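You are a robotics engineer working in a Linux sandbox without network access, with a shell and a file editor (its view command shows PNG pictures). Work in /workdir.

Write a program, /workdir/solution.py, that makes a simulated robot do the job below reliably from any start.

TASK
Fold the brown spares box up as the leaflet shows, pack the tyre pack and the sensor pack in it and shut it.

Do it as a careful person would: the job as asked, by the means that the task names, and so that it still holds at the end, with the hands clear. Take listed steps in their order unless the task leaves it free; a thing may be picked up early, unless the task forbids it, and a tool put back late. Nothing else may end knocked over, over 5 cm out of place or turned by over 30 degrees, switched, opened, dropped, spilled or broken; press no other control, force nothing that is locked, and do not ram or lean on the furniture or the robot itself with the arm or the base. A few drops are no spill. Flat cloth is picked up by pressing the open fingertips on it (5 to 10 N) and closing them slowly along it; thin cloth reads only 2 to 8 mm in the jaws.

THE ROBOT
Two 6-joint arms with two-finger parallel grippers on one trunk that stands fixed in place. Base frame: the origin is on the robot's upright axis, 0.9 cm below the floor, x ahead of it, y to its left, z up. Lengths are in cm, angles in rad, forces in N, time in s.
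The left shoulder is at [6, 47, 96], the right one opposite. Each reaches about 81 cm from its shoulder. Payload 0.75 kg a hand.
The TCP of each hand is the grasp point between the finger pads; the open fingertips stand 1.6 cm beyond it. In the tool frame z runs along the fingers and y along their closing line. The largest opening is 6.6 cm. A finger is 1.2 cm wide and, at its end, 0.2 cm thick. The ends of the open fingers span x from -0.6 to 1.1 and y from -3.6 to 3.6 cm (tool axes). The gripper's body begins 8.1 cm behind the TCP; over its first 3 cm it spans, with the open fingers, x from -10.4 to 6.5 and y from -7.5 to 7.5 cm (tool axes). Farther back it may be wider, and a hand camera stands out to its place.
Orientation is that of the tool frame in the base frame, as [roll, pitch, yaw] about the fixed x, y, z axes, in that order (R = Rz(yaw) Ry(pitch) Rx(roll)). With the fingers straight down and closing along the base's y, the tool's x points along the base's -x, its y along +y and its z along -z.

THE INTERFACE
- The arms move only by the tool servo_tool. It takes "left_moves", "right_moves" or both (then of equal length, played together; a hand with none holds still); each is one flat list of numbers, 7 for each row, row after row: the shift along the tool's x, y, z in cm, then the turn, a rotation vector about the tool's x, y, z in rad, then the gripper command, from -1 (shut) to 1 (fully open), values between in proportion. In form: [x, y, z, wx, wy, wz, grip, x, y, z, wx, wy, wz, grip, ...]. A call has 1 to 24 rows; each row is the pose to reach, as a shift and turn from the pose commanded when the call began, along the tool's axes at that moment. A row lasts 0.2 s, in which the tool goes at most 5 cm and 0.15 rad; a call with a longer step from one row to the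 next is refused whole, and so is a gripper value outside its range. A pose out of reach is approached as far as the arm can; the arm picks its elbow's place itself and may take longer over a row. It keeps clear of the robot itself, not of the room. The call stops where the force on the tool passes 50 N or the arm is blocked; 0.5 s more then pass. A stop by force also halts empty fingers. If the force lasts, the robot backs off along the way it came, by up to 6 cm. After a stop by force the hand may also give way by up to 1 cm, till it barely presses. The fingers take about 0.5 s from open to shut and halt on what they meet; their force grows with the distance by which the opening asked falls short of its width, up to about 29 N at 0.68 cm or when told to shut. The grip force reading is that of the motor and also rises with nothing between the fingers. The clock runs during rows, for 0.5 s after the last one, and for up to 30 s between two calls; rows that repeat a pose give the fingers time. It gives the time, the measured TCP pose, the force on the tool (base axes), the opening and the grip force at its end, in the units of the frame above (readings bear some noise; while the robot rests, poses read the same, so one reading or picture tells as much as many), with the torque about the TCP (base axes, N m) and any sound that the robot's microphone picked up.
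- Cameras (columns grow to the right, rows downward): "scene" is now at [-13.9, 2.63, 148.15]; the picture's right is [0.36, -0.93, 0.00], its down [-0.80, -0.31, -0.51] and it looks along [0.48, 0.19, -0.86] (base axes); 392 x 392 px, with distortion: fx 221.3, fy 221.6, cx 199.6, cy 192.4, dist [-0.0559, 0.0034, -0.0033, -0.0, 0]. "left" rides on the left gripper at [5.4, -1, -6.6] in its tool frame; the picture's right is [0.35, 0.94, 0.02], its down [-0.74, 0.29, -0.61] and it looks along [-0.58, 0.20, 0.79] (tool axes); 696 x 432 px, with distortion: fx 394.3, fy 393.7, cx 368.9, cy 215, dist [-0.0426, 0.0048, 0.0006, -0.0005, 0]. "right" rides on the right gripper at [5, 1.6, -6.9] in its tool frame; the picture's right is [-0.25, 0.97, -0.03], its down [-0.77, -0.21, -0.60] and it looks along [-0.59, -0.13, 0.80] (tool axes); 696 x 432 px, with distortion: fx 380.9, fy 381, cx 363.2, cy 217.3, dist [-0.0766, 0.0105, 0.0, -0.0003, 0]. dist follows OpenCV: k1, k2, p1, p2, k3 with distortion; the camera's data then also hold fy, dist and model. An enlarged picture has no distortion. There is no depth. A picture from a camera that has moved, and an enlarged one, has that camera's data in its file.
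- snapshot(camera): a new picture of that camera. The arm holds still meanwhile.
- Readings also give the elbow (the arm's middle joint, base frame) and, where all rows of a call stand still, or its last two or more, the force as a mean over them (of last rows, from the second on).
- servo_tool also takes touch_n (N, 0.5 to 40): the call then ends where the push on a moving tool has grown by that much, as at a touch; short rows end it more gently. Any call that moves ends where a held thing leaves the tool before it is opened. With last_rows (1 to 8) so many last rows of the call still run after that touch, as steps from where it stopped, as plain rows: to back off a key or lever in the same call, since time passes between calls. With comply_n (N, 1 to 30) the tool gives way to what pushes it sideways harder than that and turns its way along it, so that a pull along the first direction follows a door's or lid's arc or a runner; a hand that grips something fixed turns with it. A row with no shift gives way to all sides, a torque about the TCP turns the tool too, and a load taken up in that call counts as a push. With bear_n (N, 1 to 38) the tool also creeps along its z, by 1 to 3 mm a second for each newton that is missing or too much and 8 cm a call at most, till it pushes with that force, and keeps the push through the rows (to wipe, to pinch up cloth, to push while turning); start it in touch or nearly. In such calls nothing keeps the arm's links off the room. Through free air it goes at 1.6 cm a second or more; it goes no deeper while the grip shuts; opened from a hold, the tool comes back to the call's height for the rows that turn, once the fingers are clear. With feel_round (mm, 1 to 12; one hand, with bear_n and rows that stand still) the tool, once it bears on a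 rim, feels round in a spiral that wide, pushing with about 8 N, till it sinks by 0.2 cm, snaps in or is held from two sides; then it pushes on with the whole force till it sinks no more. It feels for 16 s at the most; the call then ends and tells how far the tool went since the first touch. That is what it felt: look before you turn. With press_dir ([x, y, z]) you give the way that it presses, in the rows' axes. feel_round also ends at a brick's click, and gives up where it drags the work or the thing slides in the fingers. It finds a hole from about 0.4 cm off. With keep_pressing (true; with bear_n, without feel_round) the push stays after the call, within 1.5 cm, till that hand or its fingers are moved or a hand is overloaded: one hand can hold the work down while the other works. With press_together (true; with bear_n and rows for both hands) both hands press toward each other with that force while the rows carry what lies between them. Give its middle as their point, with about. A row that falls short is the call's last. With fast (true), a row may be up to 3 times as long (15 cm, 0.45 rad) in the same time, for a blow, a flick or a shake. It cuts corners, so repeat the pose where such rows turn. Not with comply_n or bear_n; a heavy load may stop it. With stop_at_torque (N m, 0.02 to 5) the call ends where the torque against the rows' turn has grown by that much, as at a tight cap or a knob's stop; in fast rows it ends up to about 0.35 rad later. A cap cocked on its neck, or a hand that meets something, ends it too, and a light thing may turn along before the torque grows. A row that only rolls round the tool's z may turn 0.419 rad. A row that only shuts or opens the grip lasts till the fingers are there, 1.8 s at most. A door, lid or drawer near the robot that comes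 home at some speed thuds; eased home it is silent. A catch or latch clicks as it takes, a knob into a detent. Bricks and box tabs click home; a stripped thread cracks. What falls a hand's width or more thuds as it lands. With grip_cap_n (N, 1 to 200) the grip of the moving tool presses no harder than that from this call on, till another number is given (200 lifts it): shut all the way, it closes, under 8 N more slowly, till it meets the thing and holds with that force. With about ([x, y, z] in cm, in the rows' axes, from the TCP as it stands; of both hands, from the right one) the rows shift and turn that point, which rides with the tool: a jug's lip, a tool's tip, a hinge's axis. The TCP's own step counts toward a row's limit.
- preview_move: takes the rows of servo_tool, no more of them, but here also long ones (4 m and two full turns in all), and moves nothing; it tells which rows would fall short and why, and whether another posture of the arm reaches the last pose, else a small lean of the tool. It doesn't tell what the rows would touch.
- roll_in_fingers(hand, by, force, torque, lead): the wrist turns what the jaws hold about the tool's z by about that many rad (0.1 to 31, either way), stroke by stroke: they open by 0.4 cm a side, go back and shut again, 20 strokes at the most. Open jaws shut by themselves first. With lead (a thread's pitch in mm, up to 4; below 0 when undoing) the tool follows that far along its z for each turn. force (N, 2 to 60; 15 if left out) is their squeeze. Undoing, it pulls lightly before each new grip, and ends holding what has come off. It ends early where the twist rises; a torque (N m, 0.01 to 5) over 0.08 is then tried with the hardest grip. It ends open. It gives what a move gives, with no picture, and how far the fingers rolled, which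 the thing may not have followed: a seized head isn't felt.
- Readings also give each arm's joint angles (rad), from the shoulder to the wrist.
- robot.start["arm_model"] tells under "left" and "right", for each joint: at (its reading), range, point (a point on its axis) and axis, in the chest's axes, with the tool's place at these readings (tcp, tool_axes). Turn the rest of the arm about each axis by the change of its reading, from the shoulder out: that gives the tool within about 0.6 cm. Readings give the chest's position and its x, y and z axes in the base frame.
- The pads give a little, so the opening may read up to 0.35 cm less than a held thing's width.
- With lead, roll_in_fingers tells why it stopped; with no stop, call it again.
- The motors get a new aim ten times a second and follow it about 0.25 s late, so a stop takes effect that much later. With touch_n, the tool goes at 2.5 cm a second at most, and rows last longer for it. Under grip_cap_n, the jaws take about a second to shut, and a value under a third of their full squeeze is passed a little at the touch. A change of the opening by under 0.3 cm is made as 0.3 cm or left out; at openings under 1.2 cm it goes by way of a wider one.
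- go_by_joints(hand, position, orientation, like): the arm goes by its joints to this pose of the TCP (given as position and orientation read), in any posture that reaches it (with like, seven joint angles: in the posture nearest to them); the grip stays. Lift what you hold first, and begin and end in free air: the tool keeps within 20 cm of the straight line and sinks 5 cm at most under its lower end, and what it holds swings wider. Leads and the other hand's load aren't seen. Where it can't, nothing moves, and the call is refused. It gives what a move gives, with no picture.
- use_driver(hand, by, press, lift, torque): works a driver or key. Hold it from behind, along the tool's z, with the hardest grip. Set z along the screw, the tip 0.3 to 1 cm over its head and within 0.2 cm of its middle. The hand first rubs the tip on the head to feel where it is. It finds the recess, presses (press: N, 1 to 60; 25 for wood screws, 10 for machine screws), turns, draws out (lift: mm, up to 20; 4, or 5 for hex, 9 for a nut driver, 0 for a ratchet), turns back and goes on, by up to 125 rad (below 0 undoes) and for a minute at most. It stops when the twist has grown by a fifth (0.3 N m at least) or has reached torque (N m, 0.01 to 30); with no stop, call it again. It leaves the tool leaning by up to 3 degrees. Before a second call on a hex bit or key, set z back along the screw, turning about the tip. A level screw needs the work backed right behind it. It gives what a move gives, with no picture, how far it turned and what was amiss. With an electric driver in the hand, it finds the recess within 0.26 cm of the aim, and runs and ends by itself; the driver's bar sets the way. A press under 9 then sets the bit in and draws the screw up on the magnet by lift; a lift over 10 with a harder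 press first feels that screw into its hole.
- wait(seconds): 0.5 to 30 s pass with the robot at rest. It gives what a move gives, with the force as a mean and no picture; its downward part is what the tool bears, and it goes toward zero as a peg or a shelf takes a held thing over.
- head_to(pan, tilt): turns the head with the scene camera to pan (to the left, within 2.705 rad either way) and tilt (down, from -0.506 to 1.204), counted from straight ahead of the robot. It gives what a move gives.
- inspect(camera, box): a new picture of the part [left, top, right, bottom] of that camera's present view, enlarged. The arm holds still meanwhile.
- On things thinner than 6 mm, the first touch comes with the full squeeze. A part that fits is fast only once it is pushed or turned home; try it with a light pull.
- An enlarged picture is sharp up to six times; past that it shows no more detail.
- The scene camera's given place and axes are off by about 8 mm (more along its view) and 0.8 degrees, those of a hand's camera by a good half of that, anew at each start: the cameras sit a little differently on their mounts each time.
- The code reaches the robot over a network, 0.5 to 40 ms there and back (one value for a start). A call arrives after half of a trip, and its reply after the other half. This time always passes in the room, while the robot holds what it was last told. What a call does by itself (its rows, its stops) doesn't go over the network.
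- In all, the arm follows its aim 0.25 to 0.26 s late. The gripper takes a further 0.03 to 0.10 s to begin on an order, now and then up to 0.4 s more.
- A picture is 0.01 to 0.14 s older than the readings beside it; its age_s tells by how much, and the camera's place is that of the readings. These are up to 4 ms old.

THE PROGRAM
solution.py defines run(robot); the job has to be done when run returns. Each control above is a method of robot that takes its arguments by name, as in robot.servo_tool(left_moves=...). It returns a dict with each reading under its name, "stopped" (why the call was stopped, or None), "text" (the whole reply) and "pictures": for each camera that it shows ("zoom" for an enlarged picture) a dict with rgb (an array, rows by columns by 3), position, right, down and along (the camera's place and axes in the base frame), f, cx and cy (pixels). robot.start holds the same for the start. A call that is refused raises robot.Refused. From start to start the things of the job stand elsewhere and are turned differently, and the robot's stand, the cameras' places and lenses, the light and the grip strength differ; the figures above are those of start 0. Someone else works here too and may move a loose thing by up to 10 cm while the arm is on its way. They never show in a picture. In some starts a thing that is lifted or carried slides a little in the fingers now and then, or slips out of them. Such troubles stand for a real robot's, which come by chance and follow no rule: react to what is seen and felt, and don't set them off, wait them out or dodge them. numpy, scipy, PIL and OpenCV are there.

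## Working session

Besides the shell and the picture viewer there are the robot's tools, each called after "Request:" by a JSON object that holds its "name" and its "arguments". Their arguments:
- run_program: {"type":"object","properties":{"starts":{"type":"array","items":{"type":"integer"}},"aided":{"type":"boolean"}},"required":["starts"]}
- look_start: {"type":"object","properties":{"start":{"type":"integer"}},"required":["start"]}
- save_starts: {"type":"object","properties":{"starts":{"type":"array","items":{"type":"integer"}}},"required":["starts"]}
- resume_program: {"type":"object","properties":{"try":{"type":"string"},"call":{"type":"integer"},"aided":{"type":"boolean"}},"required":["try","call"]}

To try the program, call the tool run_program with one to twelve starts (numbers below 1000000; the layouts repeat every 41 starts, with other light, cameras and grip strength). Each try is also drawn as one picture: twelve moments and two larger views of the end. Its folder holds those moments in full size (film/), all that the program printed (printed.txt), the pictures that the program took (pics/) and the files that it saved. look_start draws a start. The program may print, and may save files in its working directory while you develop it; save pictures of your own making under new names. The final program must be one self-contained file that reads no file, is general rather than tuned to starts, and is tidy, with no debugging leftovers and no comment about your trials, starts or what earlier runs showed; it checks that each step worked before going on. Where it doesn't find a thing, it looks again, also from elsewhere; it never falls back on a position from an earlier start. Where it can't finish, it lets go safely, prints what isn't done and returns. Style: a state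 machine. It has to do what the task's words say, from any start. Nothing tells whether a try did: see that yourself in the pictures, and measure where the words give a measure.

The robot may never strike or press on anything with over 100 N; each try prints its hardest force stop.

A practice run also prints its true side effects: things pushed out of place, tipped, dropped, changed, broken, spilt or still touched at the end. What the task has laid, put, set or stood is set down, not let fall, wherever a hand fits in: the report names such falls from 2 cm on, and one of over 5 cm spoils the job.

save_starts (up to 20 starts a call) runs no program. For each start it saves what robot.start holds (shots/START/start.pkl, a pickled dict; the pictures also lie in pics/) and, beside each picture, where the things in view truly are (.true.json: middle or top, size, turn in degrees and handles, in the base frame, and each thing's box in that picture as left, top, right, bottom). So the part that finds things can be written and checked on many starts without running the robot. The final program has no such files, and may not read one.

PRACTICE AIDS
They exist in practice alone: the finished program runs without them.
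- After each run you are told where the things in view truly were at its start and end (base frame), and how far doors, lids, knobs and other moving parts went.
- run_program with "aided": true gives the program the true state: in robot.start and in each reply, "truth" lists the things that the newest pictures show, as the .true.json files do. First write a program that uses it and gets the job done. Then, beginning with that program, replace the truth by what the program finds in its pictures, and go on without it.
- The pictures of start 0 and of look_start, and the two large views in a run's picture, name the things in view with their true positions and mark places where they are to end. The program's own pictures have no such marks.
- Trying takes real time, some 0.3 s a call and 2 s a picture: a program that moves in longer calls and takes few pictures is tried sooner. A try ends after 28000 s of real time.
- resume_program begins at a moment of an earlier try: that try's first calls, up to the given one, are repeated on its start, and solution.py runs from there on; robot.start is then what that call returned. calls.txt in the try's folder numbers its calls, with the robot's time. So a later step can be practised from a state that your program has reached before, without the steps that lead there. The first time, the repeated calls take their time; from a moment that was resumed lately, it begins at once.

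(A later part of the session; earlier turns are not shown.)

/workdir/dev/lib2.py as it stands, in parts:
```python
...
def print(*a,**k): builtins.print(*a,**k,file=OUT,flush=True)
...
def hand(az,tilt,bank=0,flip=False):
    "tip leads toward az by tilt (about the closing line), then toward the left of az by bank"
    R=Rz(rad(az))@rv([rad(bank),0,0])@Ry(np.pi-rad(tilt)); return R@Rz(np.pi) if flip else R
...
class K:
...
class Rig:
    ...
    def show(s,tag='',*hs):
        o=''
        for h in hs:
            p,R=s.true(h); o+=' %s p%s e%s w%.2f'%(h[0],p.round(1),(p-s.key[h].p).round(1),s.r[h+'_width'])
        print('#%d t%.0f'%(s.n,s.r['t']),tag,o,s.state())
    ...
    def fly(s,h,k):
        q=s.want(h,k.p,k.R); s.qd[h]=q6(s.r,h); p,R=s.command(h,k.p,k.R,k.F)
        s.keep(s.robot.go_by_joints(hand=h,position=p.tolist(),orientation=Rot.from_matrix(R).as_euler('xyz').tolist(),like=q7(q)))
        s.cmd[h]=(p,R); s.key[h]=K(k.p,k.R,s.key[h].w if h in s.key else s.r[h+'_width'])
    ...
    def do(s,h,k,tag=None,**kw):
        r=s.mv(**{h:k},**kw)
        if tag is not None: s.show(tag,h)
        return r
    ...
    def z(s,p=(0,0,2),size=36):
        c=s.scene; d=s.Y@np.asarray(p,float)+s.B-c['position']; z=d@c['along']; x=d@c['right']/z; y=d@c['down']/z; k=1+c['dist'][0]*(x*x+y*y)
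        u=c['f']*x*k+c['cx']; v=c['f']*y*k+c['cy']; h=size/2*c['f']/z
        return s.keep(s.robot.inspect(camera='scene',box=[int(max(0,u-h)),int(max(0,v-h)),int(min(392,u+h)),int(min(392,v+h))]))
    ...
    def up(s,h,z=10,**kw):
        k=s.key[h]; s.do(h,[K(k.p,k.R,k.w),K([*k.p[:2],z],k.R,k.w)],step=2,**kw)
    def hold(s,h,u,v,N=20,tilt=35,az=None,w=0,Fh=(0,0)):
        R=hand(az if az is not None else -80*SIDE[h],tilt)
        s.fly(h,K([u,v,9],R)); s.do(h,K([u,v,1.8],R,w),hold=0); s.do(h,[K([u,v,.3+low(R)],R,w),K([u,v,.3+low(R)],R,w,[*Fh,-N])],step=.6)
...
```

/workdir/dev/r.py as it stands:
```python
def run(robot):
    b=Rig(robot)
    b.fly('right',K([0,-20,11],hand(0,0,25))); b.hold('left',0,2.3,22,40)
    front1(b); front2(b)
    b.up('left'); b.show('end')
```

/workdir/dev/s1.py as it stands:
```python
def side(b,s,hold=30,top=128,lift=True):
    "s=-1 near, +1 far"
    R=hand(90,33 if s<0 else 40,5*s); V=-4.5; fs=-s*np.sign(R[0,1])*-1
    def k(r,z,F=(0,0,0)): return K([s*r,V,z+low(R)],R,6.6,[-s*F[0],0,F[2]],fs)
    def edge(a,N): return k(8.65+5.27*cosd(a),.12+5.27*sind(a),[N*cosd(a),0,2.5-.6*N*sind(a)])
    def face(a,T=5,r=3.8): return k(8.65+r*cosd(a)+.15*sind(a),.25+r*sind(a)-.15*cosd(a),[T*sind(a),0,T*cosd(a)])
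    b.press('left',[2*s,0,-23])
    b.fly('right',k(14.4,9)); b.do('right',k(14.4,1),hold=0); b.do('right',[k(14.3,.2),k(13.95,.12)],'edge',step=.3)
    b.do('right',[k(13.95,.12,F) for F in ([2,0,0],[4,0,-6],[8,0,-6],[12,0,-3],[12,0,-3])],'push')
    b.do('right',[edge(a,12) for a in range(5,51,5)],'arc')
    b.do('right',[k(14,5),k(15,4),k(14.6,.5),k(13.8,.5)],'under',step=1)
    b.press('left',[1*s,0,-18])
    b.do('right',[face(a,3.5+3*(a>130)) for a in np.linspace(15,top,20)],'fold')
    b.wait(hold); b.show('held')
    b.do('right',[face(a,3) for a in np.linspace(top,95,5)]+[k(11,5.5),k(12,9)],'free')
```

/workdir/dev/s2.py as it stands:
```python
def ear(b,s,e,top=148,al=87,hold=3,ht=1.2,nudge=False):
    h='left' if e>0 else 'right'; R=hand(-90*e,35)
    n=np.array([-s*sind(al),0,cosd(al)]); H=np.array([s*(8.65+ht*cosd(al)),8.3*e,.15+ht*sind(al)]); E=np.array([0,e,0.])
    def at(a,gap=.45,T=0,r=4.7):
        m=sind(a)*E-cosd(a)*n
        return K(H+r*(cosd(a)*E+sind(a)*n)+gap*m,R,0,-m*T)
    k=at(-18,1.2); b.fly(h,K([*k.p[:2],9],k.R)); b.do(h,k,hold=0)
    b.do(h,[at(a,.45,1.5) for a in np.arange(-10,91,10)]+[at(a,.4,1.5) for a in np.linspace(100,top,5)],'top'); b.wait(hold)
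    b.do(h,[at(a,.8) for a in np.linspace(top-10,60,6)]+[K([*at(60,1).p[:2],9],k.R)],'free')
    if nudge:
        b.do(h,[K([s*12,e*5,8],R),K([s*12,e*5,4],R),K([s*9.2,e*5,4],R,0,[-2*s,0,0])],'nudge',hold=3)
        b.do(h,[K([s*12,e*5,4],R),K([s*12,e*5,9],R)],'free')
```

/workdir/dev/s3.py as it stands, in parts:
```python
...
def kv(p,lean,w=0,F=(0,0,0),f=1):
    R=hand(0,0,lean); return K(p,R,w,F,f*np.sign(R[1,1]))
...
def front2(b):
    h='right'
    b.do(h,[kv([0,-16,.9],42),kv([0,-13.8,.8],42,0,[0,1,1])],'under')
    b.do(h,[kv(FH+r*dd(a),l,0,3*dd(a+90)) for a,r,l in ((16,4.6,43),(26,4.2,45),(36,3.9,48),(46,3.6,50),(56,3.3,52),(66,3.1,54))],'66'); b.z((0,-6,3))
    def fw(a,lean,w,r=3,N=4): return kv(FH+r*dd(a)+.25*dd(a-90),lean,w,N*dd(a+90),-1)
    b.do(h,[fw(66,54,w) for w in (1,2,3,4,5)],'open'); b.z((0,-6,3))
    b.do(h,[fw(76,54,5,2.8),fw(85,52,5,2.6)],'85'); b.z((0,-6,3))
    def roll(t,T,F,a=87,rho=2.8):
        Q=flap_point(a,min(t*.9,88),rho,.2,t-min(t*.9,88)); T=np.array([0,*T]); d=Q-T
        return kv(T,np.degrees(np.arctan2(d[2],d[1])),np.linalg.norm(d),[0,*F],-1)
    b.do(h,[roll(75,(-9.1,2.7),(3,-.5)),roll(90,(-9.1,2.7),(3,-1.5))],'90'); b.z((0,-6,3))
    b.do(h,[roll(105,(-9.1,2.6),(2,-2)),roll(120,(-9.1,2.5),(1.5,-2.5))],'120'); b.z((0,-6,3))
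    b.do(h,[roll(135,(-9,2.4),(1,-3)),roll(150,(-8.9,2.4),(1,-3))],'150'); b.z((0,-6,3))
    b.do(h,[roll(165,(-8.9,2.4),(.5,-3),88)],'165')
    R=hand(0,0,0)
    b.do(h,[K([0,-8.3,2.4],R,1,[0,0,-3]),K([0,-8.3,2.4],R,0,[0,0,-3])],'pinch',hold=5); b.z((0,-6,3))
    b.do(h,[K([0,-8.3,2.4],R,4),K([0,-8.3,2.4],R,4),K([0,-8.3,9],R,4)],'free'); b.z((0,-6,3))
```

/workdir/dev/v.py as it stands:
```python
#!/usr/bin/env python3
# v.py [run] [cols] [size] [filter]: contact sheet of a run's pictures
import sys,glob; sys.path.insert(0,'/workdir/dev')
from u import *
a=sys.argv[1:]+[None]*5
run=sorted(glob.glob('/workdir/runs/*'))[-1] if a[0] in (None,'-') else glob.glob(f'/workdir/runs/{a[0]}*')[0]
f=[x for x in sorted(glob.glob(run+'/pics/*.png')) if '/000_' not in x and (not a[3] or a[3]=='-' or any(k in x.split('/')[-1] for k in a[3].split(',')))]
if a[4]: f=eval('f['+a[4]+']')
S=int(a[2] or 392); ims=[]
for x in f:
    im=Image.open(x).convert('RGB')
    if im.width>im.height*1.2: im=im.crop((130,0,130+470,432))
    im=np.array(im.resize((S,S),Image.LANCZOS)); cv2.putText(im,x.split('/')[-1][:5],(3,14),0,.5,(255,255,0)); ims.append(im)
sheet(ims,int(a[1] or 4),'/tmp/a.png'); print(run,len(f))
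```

Request:
{"name": "resume_program", "arguments": {"try": "029_start18", "call": 62, "aided": true}}

```text
start 18: the program ran to its end; ended at 219 s after 42 calls; force stops 0; side effects: none; picture: runs/032_start18/film.png
truly, at the start (base frame, cm): brown spares box middle [39.9, 3.4, 74.7], turned 6.0 degrees; tyre pack middle [34.4, -36.0, 75.5], turned -93.0 degrees; brown spares box inside top [39.8, 3.5, 74.9], turned 6.0 degrees; sensor pack middle [40.4, -24.4, 75.4], turned 104.0 degrees; brown spares box back wall middle [38.7, 14.6, 74.7], turned to -0.0 degrees (shut 90.0, open 0.0); brown spares box left side middle [28.6, 2.2, 74.7], turned to 0.0 degrees (shut 90.0, open 0.0); brown spares box left back ear middle [27.5, 13.4, 74.7], turned to 0.0 degrees (shut 90.0, open 0.0); brown spares box right side middle [51.1, 4.5, 74.7], turned to -0.0 degrees (shut 90.0, open 0.0); brown spares box front wall middle [41.0, -7.9, 74.7], turned to -0.0 degrees (shut 90.0, open 0.0); brown spares box left front ear middle [29.8, -9.0, 74.7], turned to -0.0 degrees (shut 90.0, open 0.0); brown spares box right back ear middle [49.9, 15.7, 74.7], turned to 0.0 degrees (shut 90.0, open 0.0); brown spares box lid middle [37.6, 25.4, 74.7], turned to 0.0 degrees (shut 90.0, open 0.0); brown spares box left lid wing middle [27.4, 24.7, 74.7], turned to 0.0 degrees (shut 90.0, open 0.0); brown spares box wall top middle [41.3, -10.9, 74.7], turned to -0.0 degrees (shut 90.0, open 0.0); brown spares box inner wall middle [41.6, -13.8, 74.7], turned to -0.0 degrees (shut 90.0, open 0.0); brown spares box right front ear middle [52.2, -6.7, 74.7], turned to -0.0 degrees (shut 90.0, open 0.0)
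truly, at the end (base frame, cm): brown spares box middle [40.3, 3.8, 74.7], turned 6.0 degrees; tyre pack middle [34.4, -36.0, 75.5], turned -93.0 degrees; brown spares box inside top [40.3, 4.0, 74.9], turned 6.0 degrees; sensor pack middle [40.4, -24.4, 75.4], turned 104.0 degrees; brown spares box inner wall middle [41.4, -5.6, 80.6], turned to 33.7 degrees (shut 90.0, open 0.0); brown spares box wall top middle [41.6, -8.0, 79.1], turned to 69.0 degrees (shut 90.0, open 0.0); brown spares box front wall middle [41.5, -6.5, 76.7], turned to 49.6 degrees (shut 90.0, open 0.0); brown spares box right front ear middle [47.2, -4.1, 77.6], turned to 83.8 degrees (shut 90.0, open 0.0); brown spares box left front ear middle [35.4, -5.4, 77.5], turned to 84.8 degrees (shut 90.0, open 0.0); brown spares box right side middle [49.1, 4.8, 77.4], turned to 86.0 degrees (shut 90.0, open 0.0); brown spares box left side middle [31.6, 2.8, 77.4], turned to 87.1 degrees (shut 90.0, open 0.0); brown spares box left back ear middle [33.5, 11.8, 77.5], turned to 82.3 degrees (shut 90.0, open 0.0); brown spares box back wall middle [39.0, 15.1, 74.7], turned to -0.0 degrees (shut 90.0, open 0.0); brown spares box lid middle [37.8, 25.8, 74.7], turned to 0.0 degrees (shut 90.0, open 0.0); brown spares box right lid wing middle [48.0, 27.3, 74.7], turned to 0.1 degrees (shut 90.0, open 0.0); brown spares box left lid wing middle [27.6, 25.0, 74.7], turned to 0.1 degrees (shut 90.0, open 0.0)
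truly, parts that move: brown spares box back wall turns from 90 (shut) to 0 (open) degrees: -0 at the start, -0 to 0.6 on the way, -0 at the end; brown spares box left side turns from 90 (shut) to 0 (open) degrees: 0 at the start, 0 to 90.5 on the way, 87.1 at the end; brown spares box left back ear turns from 90 (shut) to 0 (open) degrees: 0 at the start, 0 to 82.5 on the way, 82.3 at the end; brown spares box right side turns from 90 (shut) to 0 (open) degrees: -0 at the start, -0 to 90.5 on the way, 86 at the end; brown spares box front wall turns from 90 (shut) to 0 (open) degrees: -0 at the start, -0 to 90.5 on the way, 49.6 at the end; brown spares box left front ear turns from 90 (shut) to 0 (open) degrees: -0 at the start, -0 to 103.7 on the way, 84.8 at the end; brown spares box right back ear turns from 90 (shut) to 0 (open) degrees: 0 at the start, 0 to 80.6 on the way, 80.4 at the end; brown spares box lid turns from 90 (shut) to 0 (open) degrees: 0 at the start, 0 to 0 on the way, 0 at the end
```

```bash
cd /workdir/dev && ./o | sed 's/RBE=[0-9]* LBE=[0-9]* //' ; python3 v.py - 4 330
```

```text
#10 t174 arc  r p[ -0.2 -12.8   5.8] e[-0.2  0.1 -0.1] w6.60 RS=86 LS=87 RFE=77 LFE=78 WT=55 IW=16 |box [0.  0.  0.1] 0 0
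#12 t180 crease  r p[-0.  -8.   3.7] e[-0.  -0.1  0.1] w6.60 RS=86 LS=87 RFE=77 LFE=78 FW=1 WT=120 IW=12 |box [0.  0.  0.1] 0 0
#15 t186 off  r p[ -0.  -11.5   1.3] e[-0.   0.1  0.1] w6.60 RS=86 LS=87 RFE=77 LFE=78 WT=69 IW=3 |box [0.  0.  0.1] 0 0
#16 t188 table  r p[ -0.1 -11.4   0.3] e[-0.1 -0.1 -0.2] w6.57 RS=86 LS=87 RFE=77 LFE=78 WT=68 IW=3 |box [0.  0.  0.1] 0 0
#17 t189 push  r p[ -0.3 -10.7   0.5] e[-0.3  0.1 -0. ] w6.60 RS=86 LS=87 RFE=77 LFE=78 FW=1 WT=83 IW=3 |box [0.  0.  0.1] 0 0
#18 t192 arc  r p[-0.2 -8.5  4.8] e[-0.2  0.4 -0. ] w6.60 RS=81 LS=83 RFE=81 LFE=82 FW=54 WT=72 IW=3 |box [0.  0.  0.1] 0 0
#20 t196 off  r p[  0.  -16.9   2. ] e[0.  0.1 0. ] w0.00 RS=81 LS=83 RFE=77 LFE=78 FW=23 WT=68 IW=3 |box [0.  0.  0.1] 0 0
#21 t198 under  r p[ -0.  -13.4   1. ] e[-0.   0.4  0.2] w0.00 RS=81 LS=83 RFE=77 LFE=78 FW=23 WT=68 IW=3 |box [0.  0.  0.1] 0 0
#22 t200 66  r p[  0.5 -10.1   3.3] e[ 0.5 -0.2  0.4] w0.00 RS=78 LS=79 RFE=84 LFE=84 FW=68 WT=68 IW=3 |box [0.  0.  0.1] 0 0
#24 t201 open  r p[-0.3 -7.8  5.3] e[-0.3  0.8  0.4] w4.98 RS=80 LS=81 RFE=92 LFE=91 FW=83 WT=64 IW=2 |box [0.  0.  0.1] 0 0
#26 t202 85  r p[-0.1 -7.2  5.2] e[-0.1  0.4  0.5] w5.02 RS=80 LS=81 RFE=100 LFE=99 FW=88 WT=62 IW=2 |box [0.  0.  0.1] 0 0
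#28 t204 90  r p[-0.1 -6.9  4.6] e[-0.1  0.4  0.2] w4.85 RS=84 LS=85 RFE=105 LFE=104 FW=90 WT=73 IW=6 |box [0.  0.  0.1] 0 0
  MSG ['stopped in row 5 (right hand): the held thing left the tool; the commanded pose is now the measured one']
#31 t207 120  r p[-0.1 -7.   3.7] e[-0.1  0.3  0.3] w3.99 RS=90 LS=90 RFE=90 LFE=90 FW=90 WT=97 IW=8 |box [0.  0.  0.1] 0 0
  MSG ['stopped in row 3 (right hand): the held thing left the tool; the commanded pose is now the measured one']
#34 t210 150  r p[ 0.3 -7.3  3.8] e[0.3 0.4 0.9] w2.44 RS=90 LS=90 RFE=90 LFE=90 FW=88 WT=96 IW=36 |box [0.1 0.4 0.2] 0 0
  MSG ['stopped in row 2 (right hand): the held thing left the tool; the commanded pose is now the measured one']
#37 t212 165  r p[ 0.3 -7.6  3.6] e[0.3 0.4 1. ] w1.65 RS=90 LS=90 RFE=90 LFE=90 FW=89 WT=98 IW=58 |box [0.1 0.4 0.1] 0 0
#38 t214 pinch  r p[ 0.5 -7.7  3.8] e[0.5 0.6 1.4] w1.39 RS=90 LS=90 RFE=90 LFE=90 FW=89 WT=96 IW=64 BW=1 |box [0.4 0.5 0.2] 1 1
#40 t217 free  r p[ 0.3 -8.  10.3] e[0.3 0.3 1.3] w3.99 RS=86 LS=87 RFE=84 LFE=85 FW=50 WT=69 IW=34 |box [0.3 0.4 0.1] 0 0
#42 t219 end  RS=86 LS=87 RFE=84 LFE=85 FW=50 WT=69 IW=34 |box [0.3 0.4 0.1] 0 0
/workdir/runs/032_start18 12
```

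```bash
cd /workdir/dev && python3 - <<'EOF'
s=open('s3.py').read()
i=s.index("    b.do(h,[roll(75,")
s=s[:i]+'''    def two(T,Q,F):
        T=np.array([0,*T]); d=np.array([0,*Q])-T
        return kv(T,np.degrees(np.arctan2(d[2],d[1])),np.linalg.norm(d),[0,*F],-1)
    ks=[roll(75,(-9.1,2.7),(3,-.5)),roll(90,(-9.1,2.7),(3,-1.5)),roll(105,(-9.1,2.7),(2,-2),rho=3),roll(120,(-9.2,2.7),(1.5,-2.5),rho=3.2),
        two((-9.2,2.5),(-5.2,2.7),(1,-3)),two((-9.3,1.6),(-5.9,1.3),(1,-4)),two((-9.2,1.4),(-6.8,1.2),(0,-2)),two((-9.1,1.3),(-7.6,1.2),(0,0)),kv([0,-8.3,1.2],-3,0)]
    b.do(h,ks,'pinch',hold=5,turn=.12); b.z((0,-6,3))
    R=hand(0,0,-3)
    b.do(h,[K([0,-8.3,1.2],R,w) for w in (.7,1,1.3,1.6,2,4,4)]+[K([0,-8.3,9],R,4)],'free'); b.z((0,-6,3))
'''
open('s3.py','w').write(s)
EOF
./mk s1.py s2.py s3.py r.py
```

```text
(no output)
```

Request:
{"name": "resume_program", "arguments": {"try": "029_start18", "call": 62, "aided": true}}

```text
start 18: the program ran to its end; ended at 214 s after 32 calls; force stops 0; side effects: none; picture: runs/033_start18/film.png
truly, at the start (base frame, cm): brown spares box middle [39.9, 3.4, 74.7], turned 6.0 degrees; tyre pack middle [34.4, -36.0, 75.5], turned -93.0 degrees; brown spares box inside top [39.8, 3.5, 74.9], turned 6.0 degrees; sensor pack middle [40.4, -24.4, 75.4], turned 104.0 degrees; brown spares box back wall middle [38.7, 14.6, 74.7], turned to -0.0 degrees (shut 90.0, open 0.0); brown spares box left side middle [28.6, 2.2, 74.7], turned to 0.0 degrees (shut 90.0, open 0.0); brown spares box left back ear middle [27.5, 13.4, 74.7], turned to 0.0 degrees (shut 90.0, open 0.0); brown spares box right side middle [51.1, 4.5, 74.7], turned to -0.0 degrees (shut 90.0, open 0.0); brown spares box front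 wall middle [41.0, -7.9, 74.7], turned to -0.0 degrees (shut 90.0, open 0.0); brown spares box left front ear middle [29.8, -9.0, 74.7], turned to -0.0 degrees (shut 90.0, open 0.0); brown spares box right back ear middle [49.9, 15.7, 74.7], turned to 0.0 degrees (shut 90.0, open 0.0); brown spares box lid middle [37.6, 25.4, 74.7], turned to 0.0 degrees (shut 90.0, open 0.0); brown spares box left lid wing middle [27.4, 24.7, 74.7], turned to 0.0 degrees (shut 90.0, open 0.0); brown spares box wall top middle [41.3, -10.9, 74.7], turned to -0.0 degrees (shut 90.0, open 0.0); brown spares box inner wall middle [41.6, -13.8, 74.7], turned to -0.0 degrees (shut 90.0, open 0.0); brown spares box right front ear middle [52.2, -6.7, 74.7], turned to -0.0 degrees (shut 90.0, open 0.0)
truly, at the end (base frame, cm): brown spares box middle [40.1, 3.4, 74.7], turned 6.0 degrees; tyre pack middle [34.4, -36.0, 75.5], turned -93.0 degrees; brown spares box inside top [40.0, 3.6, 74.9], turned 6.0 degrees; sensor pack middle [40.4, -24.4, 75.4], turned 104.0 degrees; brown spares box inner wall middle [41.0, -5.9, 80.4], turned to 37.9 degrees (shut 90.0, open 0.0); brown spares box wall top middle [41.2, -8.4, 79.1], turned to 68.6 degrees (shut 90.0, open 0.0); brown spares box front wall middle [41.1, -6.9, 76.7], turned to 49.8 degrees (shut 90.0, open 0.0); brown spares box right front ear middle [46.8, -4.6, 77.6], turned to 83.8 degrees (shut 90.0, open 0.0); brown spares box left front ear middle [35.1, -5.7, 77.5], turned to 84.8 degrees (shut 90.0, open 0.0); brown spares box left back ear middle [33.3, 11.5, 77.5], turned to 82.4 degrees (shut 90.0, open 0.0); brown spares box left side middle [31.3, 2.6, 77.4], turned to 87.1 degrees (shut 90.0, open 0.0); brown spares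 box right side middle [48.8, 4.3, 77.4], turned to 86.0 degrees (shut 90.0, open 0.0); brown spares box back wall middle [38.9, 14.7, 74.7], turned to 0.0 degrees (shut 90.0, open 0.0); brown spares box lid middle [37.9, 25.5, 74.7], turned to -0.0 degrees (shut 90.0, open 0.0); brown spares box left lid wing middle [27.6, 24.8, 74.7], turned to 0.0 degrees (shut 90.0, open 0.0); brown spares box right lid wing middle [48.0, 26.8, 74.7], turned to 0.0 degrees (shut 90.0, open 0.0)
truly, parts that move: brown spares box back wall turns from 90 (shut) to 0 (open) degrees: -0 at the start, -0 to -0 on the way, 0 at the end; brown spares box left side turns from 90 (shut) to 0 (open) degrees: 0 at the start, 0 to 89.3 on the way, 87.1 at the end; brown spares box left back ear turns from 90 (shut) to 0 (open) degrees: 0 at the start, 0 to 82.5 on the way, 82.4 at the end; brown spares box right side turns from 90 (shut) to 0 (open) degrees: -0 at the start, -0 to 89.3 on the way, 86 at the end; brown spares box front wall turns from 90 (shut) to 0 (open) degrees: -0 at the start, -0 to 90.5 on the way, 49.8 at the end; brown spares box left front ear turns from 90 (shut) to 0 (open) degrees: -0 at the start, -0 to 99.4 on the way, 84.8 at the end; brown spares box right back ear turns from 90 (shut) to 0 (open) degrees: 0 at the start, 0 to 80.6 on the way, 80.5 at the end; brown spares box lid turns from 90 (shut) to 0 (open) degrees: 0 at the start, 0 to 0 on the way, -0 at the end
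```

```bash
cd /workdir/dev && ./o | sed 's/RBE=[0-9]* LBE=[0-9]* //' | tail -n +8; python3 v.py - 3 440 - -3:
```

```text
#21 t198 under  r p[  0.  -13.4   1.1] e[0.  0.4 0.3] w0.00 RS=81 LS=82 RFE=77 LFE=78 FW=24 WT=68 IW=3 |box [0.  0.  0.1] 0 0
#22 t200 66  r p[  0.4 -10.    3.4] e[ 0.4 -0.1  0.4] w0.00 RS=78 LS=79 RFE=84 LFE=84 FW=68 WT=68 IW=3 |box [0.  0.  0.1] 0 0
#24 t201 open  r p[-0.2 -7.9  5.3] e[-0.2  0.7  0.5] w4.98 RS=79 LS=80 RFE=92 LFE=91 FW=83 WT=63 IW=2 |box [0.  0.  0.1] 0 0
#26 t202 85  r p[-0.2 -7.2  5.2] e[-0.2  0.4  0.5] w5.02 RS=80 LS=81 RFE=100 LFE=99 FW=88 WT=62 IW=2 |box [0.  0.  0.1] 0 0
#28 t207 pinch  r p[ 0.2 -8.   4.1] e[0.2 0.3 2.9] w1.35 RS=89 LS=89 RFE=92 LFE=92 FW=90 WT=90 IW=71 |box [0.  0.1 0.1] 0 0
#30 t211 free  r p[-0.1 -8.3  8.9] e[-0.1  0.  -0.1] w3.96 RS=86 LS=87 RFE=84 LFE=85 FW=50 WT=69 IW=38 |box [0.  0.1 0.1] 0 0
#32 t214 end  RS=86 LS=87 RFE=84 LFE=85 FW=50 WT=69 IW=38 |box [ 0.1 -0.   0.1] 0 0
/workdir/runs/033_start18 3
```

View /tmp/a.png

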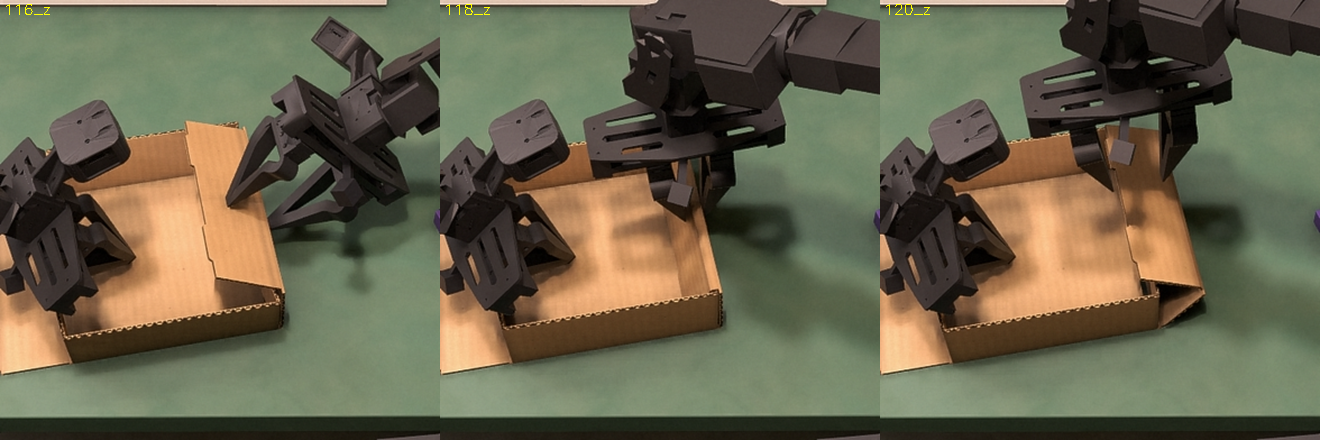

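```bash
cd /workdir/dev && python3 - <<'EOF'
s=open('s3.py').read()
s=s.replace("    b.do(h,ks,'pinch',hold=5,turn=.12); b.z((0,-6,3))","    for k in ks: b.do(h,k,'k'); print('      F',b.r['right_force'],b.r['right_grasp_force'])")
s=s.replace("; b.z((0,-6,3))","")
open('s3.py','w').write(s)
s=open('lib2.py').read()
s=s.replace("o+=' %s p%s e%s w%.2f'%(h[0],p.round(1),(p-s.key[h].p).round(1),s.r[h+'_width'])","w=s.r[h+'_width']; o+=' %s p%s%s e%s w%.2f'%(h[0],(p-R[:,1]*w/2).round(1),(p+R[:,1]*w/2).round(1) if w>.3 else '',(p-s.key[h].p).round(1),w)")
open('lib2.py','w').write(s)
EOF
./mk s1.py s2.py s3.py r.py
```

```text
(no output)
```

Request:
{"name": "resume_program", "arguments": {"try": "029_start18", "call": 62, "aided": true}}

```text
start 18: the program ran to its end; ended at 219 s after 33 calls; force stops 0; side effects: none; picture: runs/034_start18/film.png
truly, at the start (base frame, cm): brown spares box middle [39.9, 3.4, 74.7], turned 6.0 degrees; tyre pack middle [34.4, -36.0, 75.5], turned -93.0 degrees; brown spares box inside top [39.8, 3.5, 74.9], turned 6.0 degrees; sensor pack middle [40.4, -24.4, 75.4], turned 104.0 degrees; brown spares box back wall middle [38.7, 14.6, 74.7], turned to -0.0 degrees (shut 90.0, open 0.0); brown spares box left side middle [28.6, 2.2, 74.7], turned to 0.0 degrees (shut 90.0, open 0.0); brown spares box left back ear middle [27.5, 13.4, 74.7], turned to 0.0 degrees (shut 90.0, open 0.0); brown spares box right side middle [51.1, 4.5, 74.7], turned to -0.0 degrees (shut 90.0, open 0.0); brown spares box front wall middle [41.0, -7.9, 74.7], turned to -0.0 degrees (shut 90.0, open 0.0); brown spares box left front ear middle [29.8, -9.0, 74.7], turned to -0.0 degrees (shut 90.0, open 0.0); brown spares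 box right back ear middle [49.9, 15.7, 74.7], turned to 0.0 degrees (shut 90.0, open 0.0); brown spares box lid middle [37.6, 25.4, 74.7], turned to 0.0 degrees (shut 90.0, open 0.0); brown spares box left lid wing middle [27.4, 24.7, 74.7], turned to 0.0 degrees (shut 90.0, open 0.0); brown spares box wall top middle [41.3, -10.9, 74.7], turned to -0.0 degrees (shut 90.0, open 0.0); brown spares box inner wall middle [41.6, -13.8, 74.7], turned to -0.0 degrees (shut 90.0, open 0.0); brown spares box right front ear middle [52.2, -6.7, 74.7], turned to -0.0 degrees (shut 90.0, open 0.0)
truly, at the end (base frame, cm): brown spares box middle [40.0, 3.4, 74.7], turned 6.0 degrees; tyre pack middle [34.4, -36.0, 75.5], turned -93.0 degrees; brown spares box inside top [40.0, 3.6, 74.9], turned 6.0 degrees; sensor pack middle [40.4, -24.4, 75.4], turned 104.0 degrees; brown spares box inner wall middle [41.0, -5.9, 80.6], turned to 32.6 degrees (shut 90.0, open 0.0); brown spares box wall top middle [41.2, -8.4, 79.1], turned to 68.8 degrees (shut 90.0, open 0.0); brown spares box front wall middle [41.1, -6.9, 76.8], turned to 50.6 degrees (shut 90.0, open 0.0); brown spares box right front ear middle [46.8, -4.6, 77.6], turned to 84.0 degrees (shut 90.0, open 0.0); brown spares box left front ear middle [35.0, -5.7, 77.5], turned to 84.9 degrees (shut 90.0, open 0.0); brown spares box left back ear middle [33.3, 11.5, 77.5], turned to 82.5 degrees (shut 90.0, open 0.0); brown spares box left side middle [31.3, 2.6, 77.4], turned to 87.1 degrees (shut 90.0, open 0.0); brown spares box right side middle [48.8, 4.3, 77.4], turned to 86.0 degrees (shut 90.0, open 0.0); brown spares box back wall middle [38.9, 14.7, 74.7], turned to 0.0 degrees (shut 90.0, open 0.0); brown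 spares box lid middle [37.9, 25.4, 74.7], turned to -0.0 degrees (shut 90.0, open 0.0); brown spares box left lid wing middle [27.6, 24.8, 74.7], turned to 0.0 degrees (shut 90.0, open 0.0); brown spares box right lid wing middle [48.1, 26.8, 74.7], turned to 0.0 degrees (shut 90.0, open 0.0)
truly, parts that move: brown spares box back wall turns from 90 (shut) to 0 (open) degrees: -0 at the start, -0 to -0 on the way, 0 at the end; brown spares box left side turns from 90 (shut) to 0 (open) degrees: 0 at the start, 0 to 90.1 on the way, 87.1 at the end; brown spares box left back ear turns from 90 (shut) to 0 (open) degrees: 0 at the start, 0 to 82.5 on the way, 82.5 at the end; brown spares box right side turns from 90 (shut) to 0 (open) degrees: -0 at the start, -0 to 90.1 on the way, 86 at the end; brown spares box front wall turns from 90 (shut) to 0 (open) degrees: -0 at the start, -0 to 91.2 on the way, 50.6 at the end; brown spares box left front ear turns from 90 (shut) to 0 (open) degrees: -0 at the start, -0 to 105.6 on the way, 84.9 at the end; brown spares box right back ear turns from 90 (shut) to 0 (open) degrees: 0 at the start, 0 to 80.6 on the way, 80.6 at the end; brown spares box lid turns from 90 (shut) to 0 (open) degrees: 0 at the start, 0 to 0 on the way, -0 at the end
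```

```bash
cd /workdir/dev && ./o | sed 's/RBE=[0-9]* LBE=[0-9]* //' | tail -n +9
```

```text
#20 t200 66  r p[  0.4 -10.1   3.3] e[ 0.4 -0.2  0.3] w0.00 RS=78 LS=79 RFE=83 LFE=84 FW=67 WT=68 IW=3 |box [0.  0.  0.1] 0 0
#21 t201 open  r p[-0.3 -9.2  3.2][-0.3 -6.4  7.3] e[-0.3  0.8  0.4] w4.98 RS=80 LS=80 RFE=92 LFE=92 FW=83 WT=64 IW=2 |box [0.  0.  0.1] 0 0
#22 t202 85  r p[-0.1 -8.8  3.2][-0.1 -5.7  7.1] e[-0.1  0.4  0.5] w5.02 RS=80 LS=81 RFE=100 LFE=99 FW=88 WT=62 IW=2 |box [0.  0.  0.1] 0 0
#23 t204 k  r p[-0.1 -8.7  2.9][-0.1 -5.4  7.1] e[-0.1  0.4  0.3] w5.35 RS=81 LS=81 RFE=101 LFE=100 FW=88 WT=64 IW=3 |box [0.  0.  0.1] 0 0
      F [-0.8, -4.2, -2.9] 0.9
#24 t205 k  r p[-0.  -8.7  3. ][-0.  -5.1  6.3] e[-0.   0.4  0.3] w4.88 RS=84 LS=84 RFE=106 LFE=105 FW=91 WT=72 IW=5 |box [0.  0.  0.1] 0 0
      F [-0.5, -2.9, -3.2] 0.5
#25 t206 k  r p[-0.1 -8.8  3.2][-0.1 -5.   5.6] e[-0.1  0.3  0.5] w4.59 RS=86 LS=86 RFE=107 LFE=106 FW=91 WT=76 IW=12 |box [0.  0.  0.1] 0 0
      F [-8.4, -11.2, 8.5] 0.4
#26 t207 k  r p[-0.  -8.9  3.8][-0.1 -5.   5.4] e[-0.   0.3  1.1] w4.26 RS=88 LS=88 RFE=107 LFE=106 FW=91 WT=78 IW=14 |box [0.  0.  0.1] 0 0
      F [-12.8, -16.3, 15.1] 0.2
#27 t209 k  r p[-0.  -8.8  4.8][-0.1 -5.   5. ] e[-0.1  0.3  2.3] w3.76 RS=89 LS=89 RFE=106 LFE=105 FW=91 WT=72 IW=29 |box [0.  0.  0.1] 0 0
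      F [-18.2, -25.7, 25.9] 0.0
#28 t210 k  r p[ 0.  -8.7  4.7][-0.  -5.2  4.5] e[0.  0.6 3.1] w3.46 RS=90 LS=89 RFE=103 LFE=102 FW=91 WT=62 IW=51 |box [0.  0.1 0.1] 0 0
      F [-20.6, -28.1, 31.1] 0.3
#29 t211 k  r p[ 0.3 -8.8  3.2][ 0.3 -6.4  3.1] e[0.3 0.4 1.8] w2.44 RS=90 LS=90 RFE=90 LFE=90 FW=90 WT=98 IW=49 |box [0.  0.1 0.1] 0 0
      F [-0.9, 2.8, 10.1] 1.9
#30 t212 k  r p[ 0.4 -8.7  3.2][ 0.4 -7.   3.1] e[0.4 0.5 1.9] w1.78 RS=90 LS=90 RFE=90 LFE=90 FW=90 WT=97 IW=60 |box [0.  0.1 0.1] 0 0
      F [4.8, 8.6, 10.6] 18.3
#31 t213 k  r p[ 0.4 -8.7  3.2][ 0.4 -7.   3.2] e[0.4 0.5 2. ] w1.72 RS=90 LS=90 RFE=90 LFE=90 FW=90 WT=96 IW=62 |box [0.  0.1 0.1] 0 0
      F [3.2, 7.2, 11.4] 32.2
#32 t217 free  r p[  0.1 -10.3   8.9][ 0.  -6.2  8.7] e[ 0.   0.1 -0.2] w4.03 RS=86 LS=87 RFE=84 LFE=85 FW=51 WT=69 IW=33 |box [0.  0.1 0.1] 0 0
#33 t219 end  RS=86 LS=87 RFE=84 LFE=85 FW=51 WT=69 IW=33 |box [0.  0.  0.1] 0 0
```

```bash
cd /workdir/dev && python3 - <<'EOF'
s=open('s3.py').read()
s=s.replace("ks=[roll(75,(-9.1,2.7),(3,-.5)),","ks=[roll(75,(-9.1,2.7),(3,-.5)),roll(103,(-9.1,2.7),(2,-2)),roll(50,(-9.05,2.7),(4,0)),roll(75,(-9.1,2.7),(3,-.5)),").replace("top=135","top=125")
open('s3.py','w').write(s)
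EOF
./mk s1.py s2.py s3.py r.py
```

```text
(no output)
```

Request:
{"name": "resume_program", "arguments": {"try": "029_start18", "call": 62, "aided": true}}

```text
start 18: the program ran to its end; ended at 225 s after 37 calls; force stops 0; side effects: none; picture: runs/035_start18/film.png
truly, at the start (base frame, cm): brown spares box middle [39.9, 3.4, 74.7], turned 6.0 degrees; tyre pack middle [34.4, -36.0, 75.5], turned -93.0 degrees; brown spares box inside top [39.8, 3.5, 74.9], turned 6.0 degrees; sensor pack middle [40.4, -24.4, 75.4], turned 104.0 degrees; brown spares box back wall middle [38.7, 14.6, 74.7], turned to -0.0 degrees (shut 90.0, open 0.0); brown spares box left side middle [28.6, 2.2, 74.7], turned to 0.0 degrees (shut 90.0, open 0.0); brown spares box left back ear middle [27.5, 13.4, 74.7], turned to 0.0 degrees (shut 90.0, open 0.0); brown spares box right side middle [51.1, 4.5, 74.7], turned to -0.0 degrees (shut 90.0, open 0.0); brown spares box front wall middle [41.0, -7.9, 74.7], turned to -0.0 degrees (shut 90.0, open 0.0); brown spares box left front ear middle [29.8, -9.0, 74.7], turned to -0.0 degrees (shut 90.0, open 0.0); brown spares box right back ear middle [49.9, 15.7, 74.7], turned to 0.0 degrees (shut 90.0, open 0.0); brown spares box lid middle [37.6, 25.4, 74.7], turned to 0.0 degrees (shut 90.0, open 0.0); brown spares box left lid wing middle [27.4, 24.7, 74.7], turned to 0.0 degrees (shut 90.0, open 0.0); brown spares box wall top middle [41.3, -10.9, 74.7], turned to -0.0 degrees (shut 90.0, open 0.0); brown spares box inner wall middle [41.6, -13.8, 74.7], turned to -0.0 degrees (shut 90.0, open 0.0); brown spares box right front ear middle [52.2, -6.7, 74.7], turned to -0.0 degrees (shut 90.0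, open 0.0)
truly, at the end (base frame, cm): brown spares box middle [40.1, 3.4, 74.7], turned 6.0 degrees; tyre pack middle [34.4, -36.0, 75.5], turned -93.0 degrees; brown spares box inside top [40.1, 3.6, 74.9], turned 6.0 degrees; sensor pack middle [40.4, -24.4, 75.4], turned 104.0 degrees; brown spares box wall top middle [41.0, -5.0, 80.1], turned to 80.5 degrees (shut 90.0, open 0.0); brown spares box inner wall middle [40.9, -4.0, 77.6], turned to 86.9 degrees (shut 90.0, open 0.0); brown spares box front wall middle [41.0, -5.3, 77.4], turned to 88.8 degrees (shut 90.0, open 0.0); brown spares box right front ear middle [46.6, -4.3, 77.4], turned to 89.5 degrees (shut 90.0, open 0.0); brown spares box left front ear middle [35.3, -5.5, 77.4], turned to 89.5 degrees (shut 90.0, open 0.0); brown spares box right side middle [48.7, 4.3, 77.4], turned to 89.9 degrees (shut 90.0, open 0.0); brown spares box left side middle [31.5, 2.5, 77.4], turned to 90.0 degrees (shut 90.0, open 0.0); brown spares box left back ear middle [33.5, 11.5, 77.4], turned to 82.4 degrees (shut 90.0, open 0.0); brown spares box back wall middle [38.9, 14.7, 74.7], turned to -0.0 degrees (shut 90.0, open 0.0); brown spares box lid middle [37.9, 25.4, 74.7], turned to 0.0 degrees (shut 90.0, open 0.0); brown spares box right lid wing middle [48.0, 26.8, 74.7], turned to 0.0 degrees (shut 90.0, open 0.0); brown spares box left lid wing middle [27.6, 24.7, 74.7], turned to 0.0 degrees (shut 90.0, open 0.0)
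truly, parts that move: brown spares box back wall turns from 90 (shut) to 0 (open) degrees: -0 at the start, -0 to 0.9 on the way, -0 at the end; brown spares box left side turns from 90 (shut) to 0 (open) degrees: 0 at the start, 0 to 90.4 on the way, 90 at the end; brown spares box left back ear turns from 90 (shut) to 0 (open) degrees: 0 at the start, 0 to 82.5 on the way, 82.4 at the end; brown spares box right side turns from 90 (shut) to 0 (open) degrees: -0 at the start, -0 to 90.4 on the way, 89.9 at the end; brown spares box front wall turns from 90 (shut) to 0 (open) degrees: -0 at the start, -0 to 91 on the way, 88.8 at the end; brown spares box left front ear turns from 90 (shut) to 0 (open) degrees: -0 at the start, -0 to 103.9 on the way, 89.5 at the end; brown spares box right back ear turns from 90 (shut) to 0 (open) degrees: 0 at the start, 0 to 80.6 on the way, 80.5 at the end; brown spares box lid turns from 90 (shut) to 0 (open) degrees: 0 at the start, 0 to 0 on the way, 0 at the end
```

```bash
cd /workdir/dev && ./o | sed 's/RBE=[0-9]* LBE=[0-9]* //' | tail -n +9
```

```text
#20 t199 66  r p[  0.5 -10.1   3.3] e[ 0.5 -0.2  0.3] w0.00 RS=78 LS=79 RFE=84 LFE=84 FW=69 WT=63 IW=3 |box [0.  0.  0.1] 0 0
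#21 t201 open  r p[-0.2 -9.3  3.3][-0.2 -6.5  7.4] e[-0.2  0.7  0.5] w4.98 RS=79 LS=80 RFE=93 LFE=92 FW=84 WT=60 IW=2 |box [0.  0.  0.1] 0 0
#22 t202 85  r p[-0.2 -8.6  3.2][-0.2 -5.6  7.2] e[-0.2  0.5  0.5] w5.02 RS=80 LS=81 RFE=102 LFE=101 FW=90 WT=60 IW=3 |box [0.  0.  0.1] 0 0
#23 t203 k  r p[-0.2 -8.7  2.9][-0.2 -5.3  7. ] e[-0.2  0.4  0.2] w5.31 RS=81 LS=82 RFE=102 LFE=101 FW=90 WT=63 IW=4 |box [0.  0.  0.1] 0 0
      F [-0.7, -3.6, -4.3] 0.0
#24 t205 k  r p[-0.2 -8.7  3. ][-0.2 -5.1  5.6] e[-0.2  0.4  0.3] w4.46 RS=87 LS=87 RFE=105 LFE=104 FW=91 WT=77 IW=12 |box [0.  0.  0.1] 0 0
      F [-6.8, -8.4, 7.5] 0.9
#25 t207 k  r p[-0.1 -8.8  2.7][-0.2 -6.3  8.1] e[-0.2  0.3  0. ] w5.97 RS=87 LS=87 RFE=89 LFE=89 FW=87 WT=64 IW=3 |box [0.  0.  0.1] 0 0
      F [3.5, -0.8, 1.9] 1.5
#26 t208 k  r p[-0.2 -8.8  2.7][-0.2 -5.4  6.8] e[-0.2  0.3 -0. ] w5.35 RS=87 LS=87 RFE=90 LFE=89 FW=88 WT=68 IW=4 |box [0.  0.  0.1] 0 0
      F [0.5, -3.5, -5.5] 0.1
#27 t209 k  r p[-0.2 -8.7  2.7][-0.2 -5.1  6. ] e[-0.2  0.4  0. ] w4.82 RS=88 LS=88 RFE=93 LFE=93 FW=90 WT=76 IW=7 |box [0.  0.  0.1] 0 0
      F [-1.9, -4.5, -3.3] 0.0
#28 t210 k  r p[-0.1 -8.8  2.8][-0.2 -5.   5.3] e[-0.2  0.3  0.2] w4.52 RS=89 LS=89 RFE=94 LFE=94 FW=91 WT=86 IW=10 |box [0.  0.  0.1] 0 0
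      F [-8.7, -10.8, 5.1] 0.0
#29 t212 k  r p[-0.2 -8.9  3. ][-0.2 -5.   4.6] e[-0.2  0.3  0.3] w4.22 RS=90 LS=90 RFE=94 LFE=94 FW=91 WT=92 IW=14 |box [0.  0.  0.1] 0 0
      F [-8.8, -11.8, 5.7] 0.1
#30 t213 k  r p[-0.1 -8.9  3. ][-0.1 -5.   3.2] e[-0.1  0.2  0.5] w3.89 RS=90 LS=90 RFE=92 LFE=92 FW=91 WT=99 IW=27 |box [0.  0.  0.1] 0 0
      F [-9.5, -14.0, 8.9] 0.0
#31 t215 k  r p[ 0.  -8.9  2. ][ 0.  -5.4  1.7] e[0.  0.4 0.4] w3.46 RS=90 LS=90 RFE=90 LFE=90 FW=90 WT=98 IW=48 |box [0.  0.  0.1] 0 0
      F [-4.7, -8.1, 5.9] 0.1
  MSG ['stopped in row 2 (right hand): the held thing left the tool; the commanded pose is now the measured one']
#33 t217 k  r p[ 0.1 -8.9  1.9][ 0.1 -6.7  1.7] e[0.1 0.2 0.5] w2.21 RS=90 LS=90 RFE=90 LFE=90 FW=89 WT=95 IW=65 |box [0.  0.  0.1] 0 0
      F [11.8, 17.0, -5.1] 25.5
#34 t218 k  r p[ 0.1 -8.8  2.2][ 0.1 -7.   2.1] e[0.1 0.5 0.9] w1.88 RS=90 LS=90 RFE=90 LFE=90 FW=89 WT=85 IW=80 BW=1 |box [ 0.1 -0.   0.2] 0 1
      F [12.3, 16.8, -5.0] 28.6
#35 t219 k  r p[ 0.1 -8.8  2.1][ 0.1 -7.1  2.1] e[0.1 0.4 0.9] w1.72 RS=90 LS=90 RFE=90 LFE=90 FW=89 WT=81 IW=86 BW=1 |box [ 0.1 -0.   0.2] 0 1
      F [9.9, 15.7, -4.6] 24.8
#36 t223 free  r p[  0.2 -10.1  10.2][ 0.2 -6.1 10. ] e[0.2 0.2 1.1] w4.03 RS=90 LS=90 RFE=90 LFE=90 FW=89 WT=80 IW=87 |box [ 0.1 -0.   0.1] 0 0
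#37 t225 end  RS=90 LS=90 RFE=90 LFE=90 FW=89 WT=80 IW=87 |box [ 0.1 -0.   0.1] 0 0
```

```bash
cd /workdir/dev && tail -3 ../runs/035_start18/calls.txt; cat > r.py <<'EOF'
def run(robot):
    b=Rig(robot); h='right'
    b.fly('right',K([0,-8,11],hand(0,0,0))); b.hold('left',0,3.3,20,40)
    R=hand(0,0,-2)
    b.do(h,[K([0,-8,8],R,4.5),K([0,-8,1.2],R,4.5)])
    for i in range(4):
        b.do(h,[K([0,-8.2,1.2],R,0)],'pinch',hold=4)
        b.do(h,[K([0,-8.2,1.2],R,3.5)],'open',hold=2)
    b.up(h); b.up('left'); b.z(); b.show('end')
EOF
./mk s1.py s2.py s3.py r.py
```

```text
97 218.8 s servo_tool
98 222.6 s servo_tool
99 225.1 s servo_tool
```

Request:
{"name": "resume_program", "arguments": {"try": "035_start18", "call": 99, "aided": true}}

```text
start 18: the program ran to its end; ended at 249 s after 17 calls; force stops 0; side effects: none; picture: runs/036_start18/film.png
truly, at the start (base frame, cm): brown spares box middle [39.9, 3.4, 74.7], turned 6.0 degrees; tyre pack middle [34.4, -36.0, 75.5], turned -93.0 degrees; brown spares box inside top [39.8, 3.5, 74.9], turned 6.0 degrees; sensor pack middle [40.4, -24.4, 75.4], turned 104.0 degrees; brown spares box back wall middle [38.7, 14.6, 74.7], turned to -0.0 degrees (shut 90.0, open 0.0); brown spares box left side middle [28.6, 2.2, 74.7], turned to 0.0 degrees (shut 90.0, open 0.0); brown spares box left back ear middle [27.5, 13.4, 74.7], turned to 0.0 degrees (shut 90.0, open 0.0); brown spares box right side middle [51.1, 4.5, 74.7], turned to -0.0 degrees (shut 90.0, open 0.0); brown spares box front wall middle [41.0, -7.9, 74.7], turned to -0.0 degrees (shut 90.0, open 0.0); brown spares box left front ear middle [29.8, -9.0, 74.7], turned to -0.0 degrees (shut 90.0, open 0.0); brown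 spares box right back ear middle [49.9, 15.7, 74.7], turned to 0.0 degrees (shut 90.0, open 0.0); brown spares box lid middle [37.6, 25.4, 74.7], turned to 0.0 degrees (shut 90.0, open 0.0); brown spares box left lid wing middle [27.4, 24.7, 74.7], turned to 0.0 degrees (shut 90.0, open 0.0); brown spares box wall top middle [41.3, -10.9, 74.7], turned to -0.0 degrees (shut 90.0, open 0.0); brown spares box inner wall middle [41.6, -13.8, 74.7], turned to -0.0 degrees (shut 90.0, open 0.0); brown spares box right front ear middle [52.2, -6.7, 74.7], turned to -0.0 degrees (shut 90.0, open 0.0)
truly, at the end (base frame, cm): brown spares box middle [40.2, 3.4, 74.7], turned 6.0 degrees; tyre pack middle [34.4, -36.0, 75.5], turned -93.0 degrees; brown spares box inside top [40.2, 3.5, 74.9], turned 6.0 degrees; sensor pack middle [40.4, -24.4, 75.4], turned 104.0 degrees; brown spares box wall top middle [41.0, -4.9, 80.1], turned to 69.7 degrees (shut 90.0, open 0.0); brown spares box inner wall middle [41.0, -4.5, 77.6], turned to 108.6 degrees (shut 90.0, open 0.0); brown spares box front wall middle [41.1, -5.3, 77.4], turned to 89.8 degrees (shut 90.0, open 0.0); brown spares box right front ear middle [46.7, -4.3, 77.4], turned to 89.6 degrees (shut 90.0, open 0.0); brown spares box left front ear middle [35.3, -5.5, 77.4], turned to 89.6 degrees (shut 90.0, open 0.0); brown spares box left back ear middle [33.5, 11.6, 77.4], turned to 78.9 degrees (shut 90.0, open 0.0); brown spares box right back ear middle [45.0, 12.7, 77.4], turned to 80.5 degrees (shut 90.0, open 0.0); brown spares box left side middle [31.6, 2.5, 77.4], turned to 89.8 degrees (shut 90.0, open 0.0); brown spares box right side middle [48.8, 4.3, 77.4], turned to 89.5 degrees (shut 90.0, open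 0.0); brown spares box back wall middle [39.0, 14.6, 74.7], turned to 0.1 degrees (shut 90.0, open 0.0); brown spares box lid middle [37.9, 25.4, 74.7], turned to -0.1 degrees (shut 90.0, open 0.0); brown spares box left lid wing middle [27.7, 24.7, 74.7], turned to 0.0 degrees (shut 90.0, open 0.0)
truly, parts that move: brown spares box back wall turns from 90 (shut) to 0 (open) degrees: -0 at the start, -0 to 0.9 on the way, 0.1 at the end; brown spares box left side turns from 90 (shut) to 0 (open) degrees: 0 at the start, 0 to 90.4 on the way, 89.8 at the end; brown spares box left back ear turns from 90 (shut) to 0 (open) degrees: 0 at the start, 0 to 82.5 on the way, 78.9 at the end; brown spares box right side turns from 90 (shut) to 0 (open) degrees: -0 at the start, -0 to 90.4 on the way, 89.5 at the end; brown spares box front wall turns from 90 (shut) to 0 (open) degrees: -0 at the start, -0 to 91 on the way, 89.8 at the end; brown spares box left front ear turns from 90 (shut) to 0 (open) degrees: -0 at the start, -0 to 103.9 on the way, 89.6 at the end; brown spares box right back ear turns from 90 (shut) to 0 (open) degrees: 0 at the start, 0 to 80.6 on the way, 80.5 at the end; brown spares box lid turns from 90 (shut) to 0 (open) degrees: 0 at the start, -0.1 to 0 on the way, -0.1 at the end
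```

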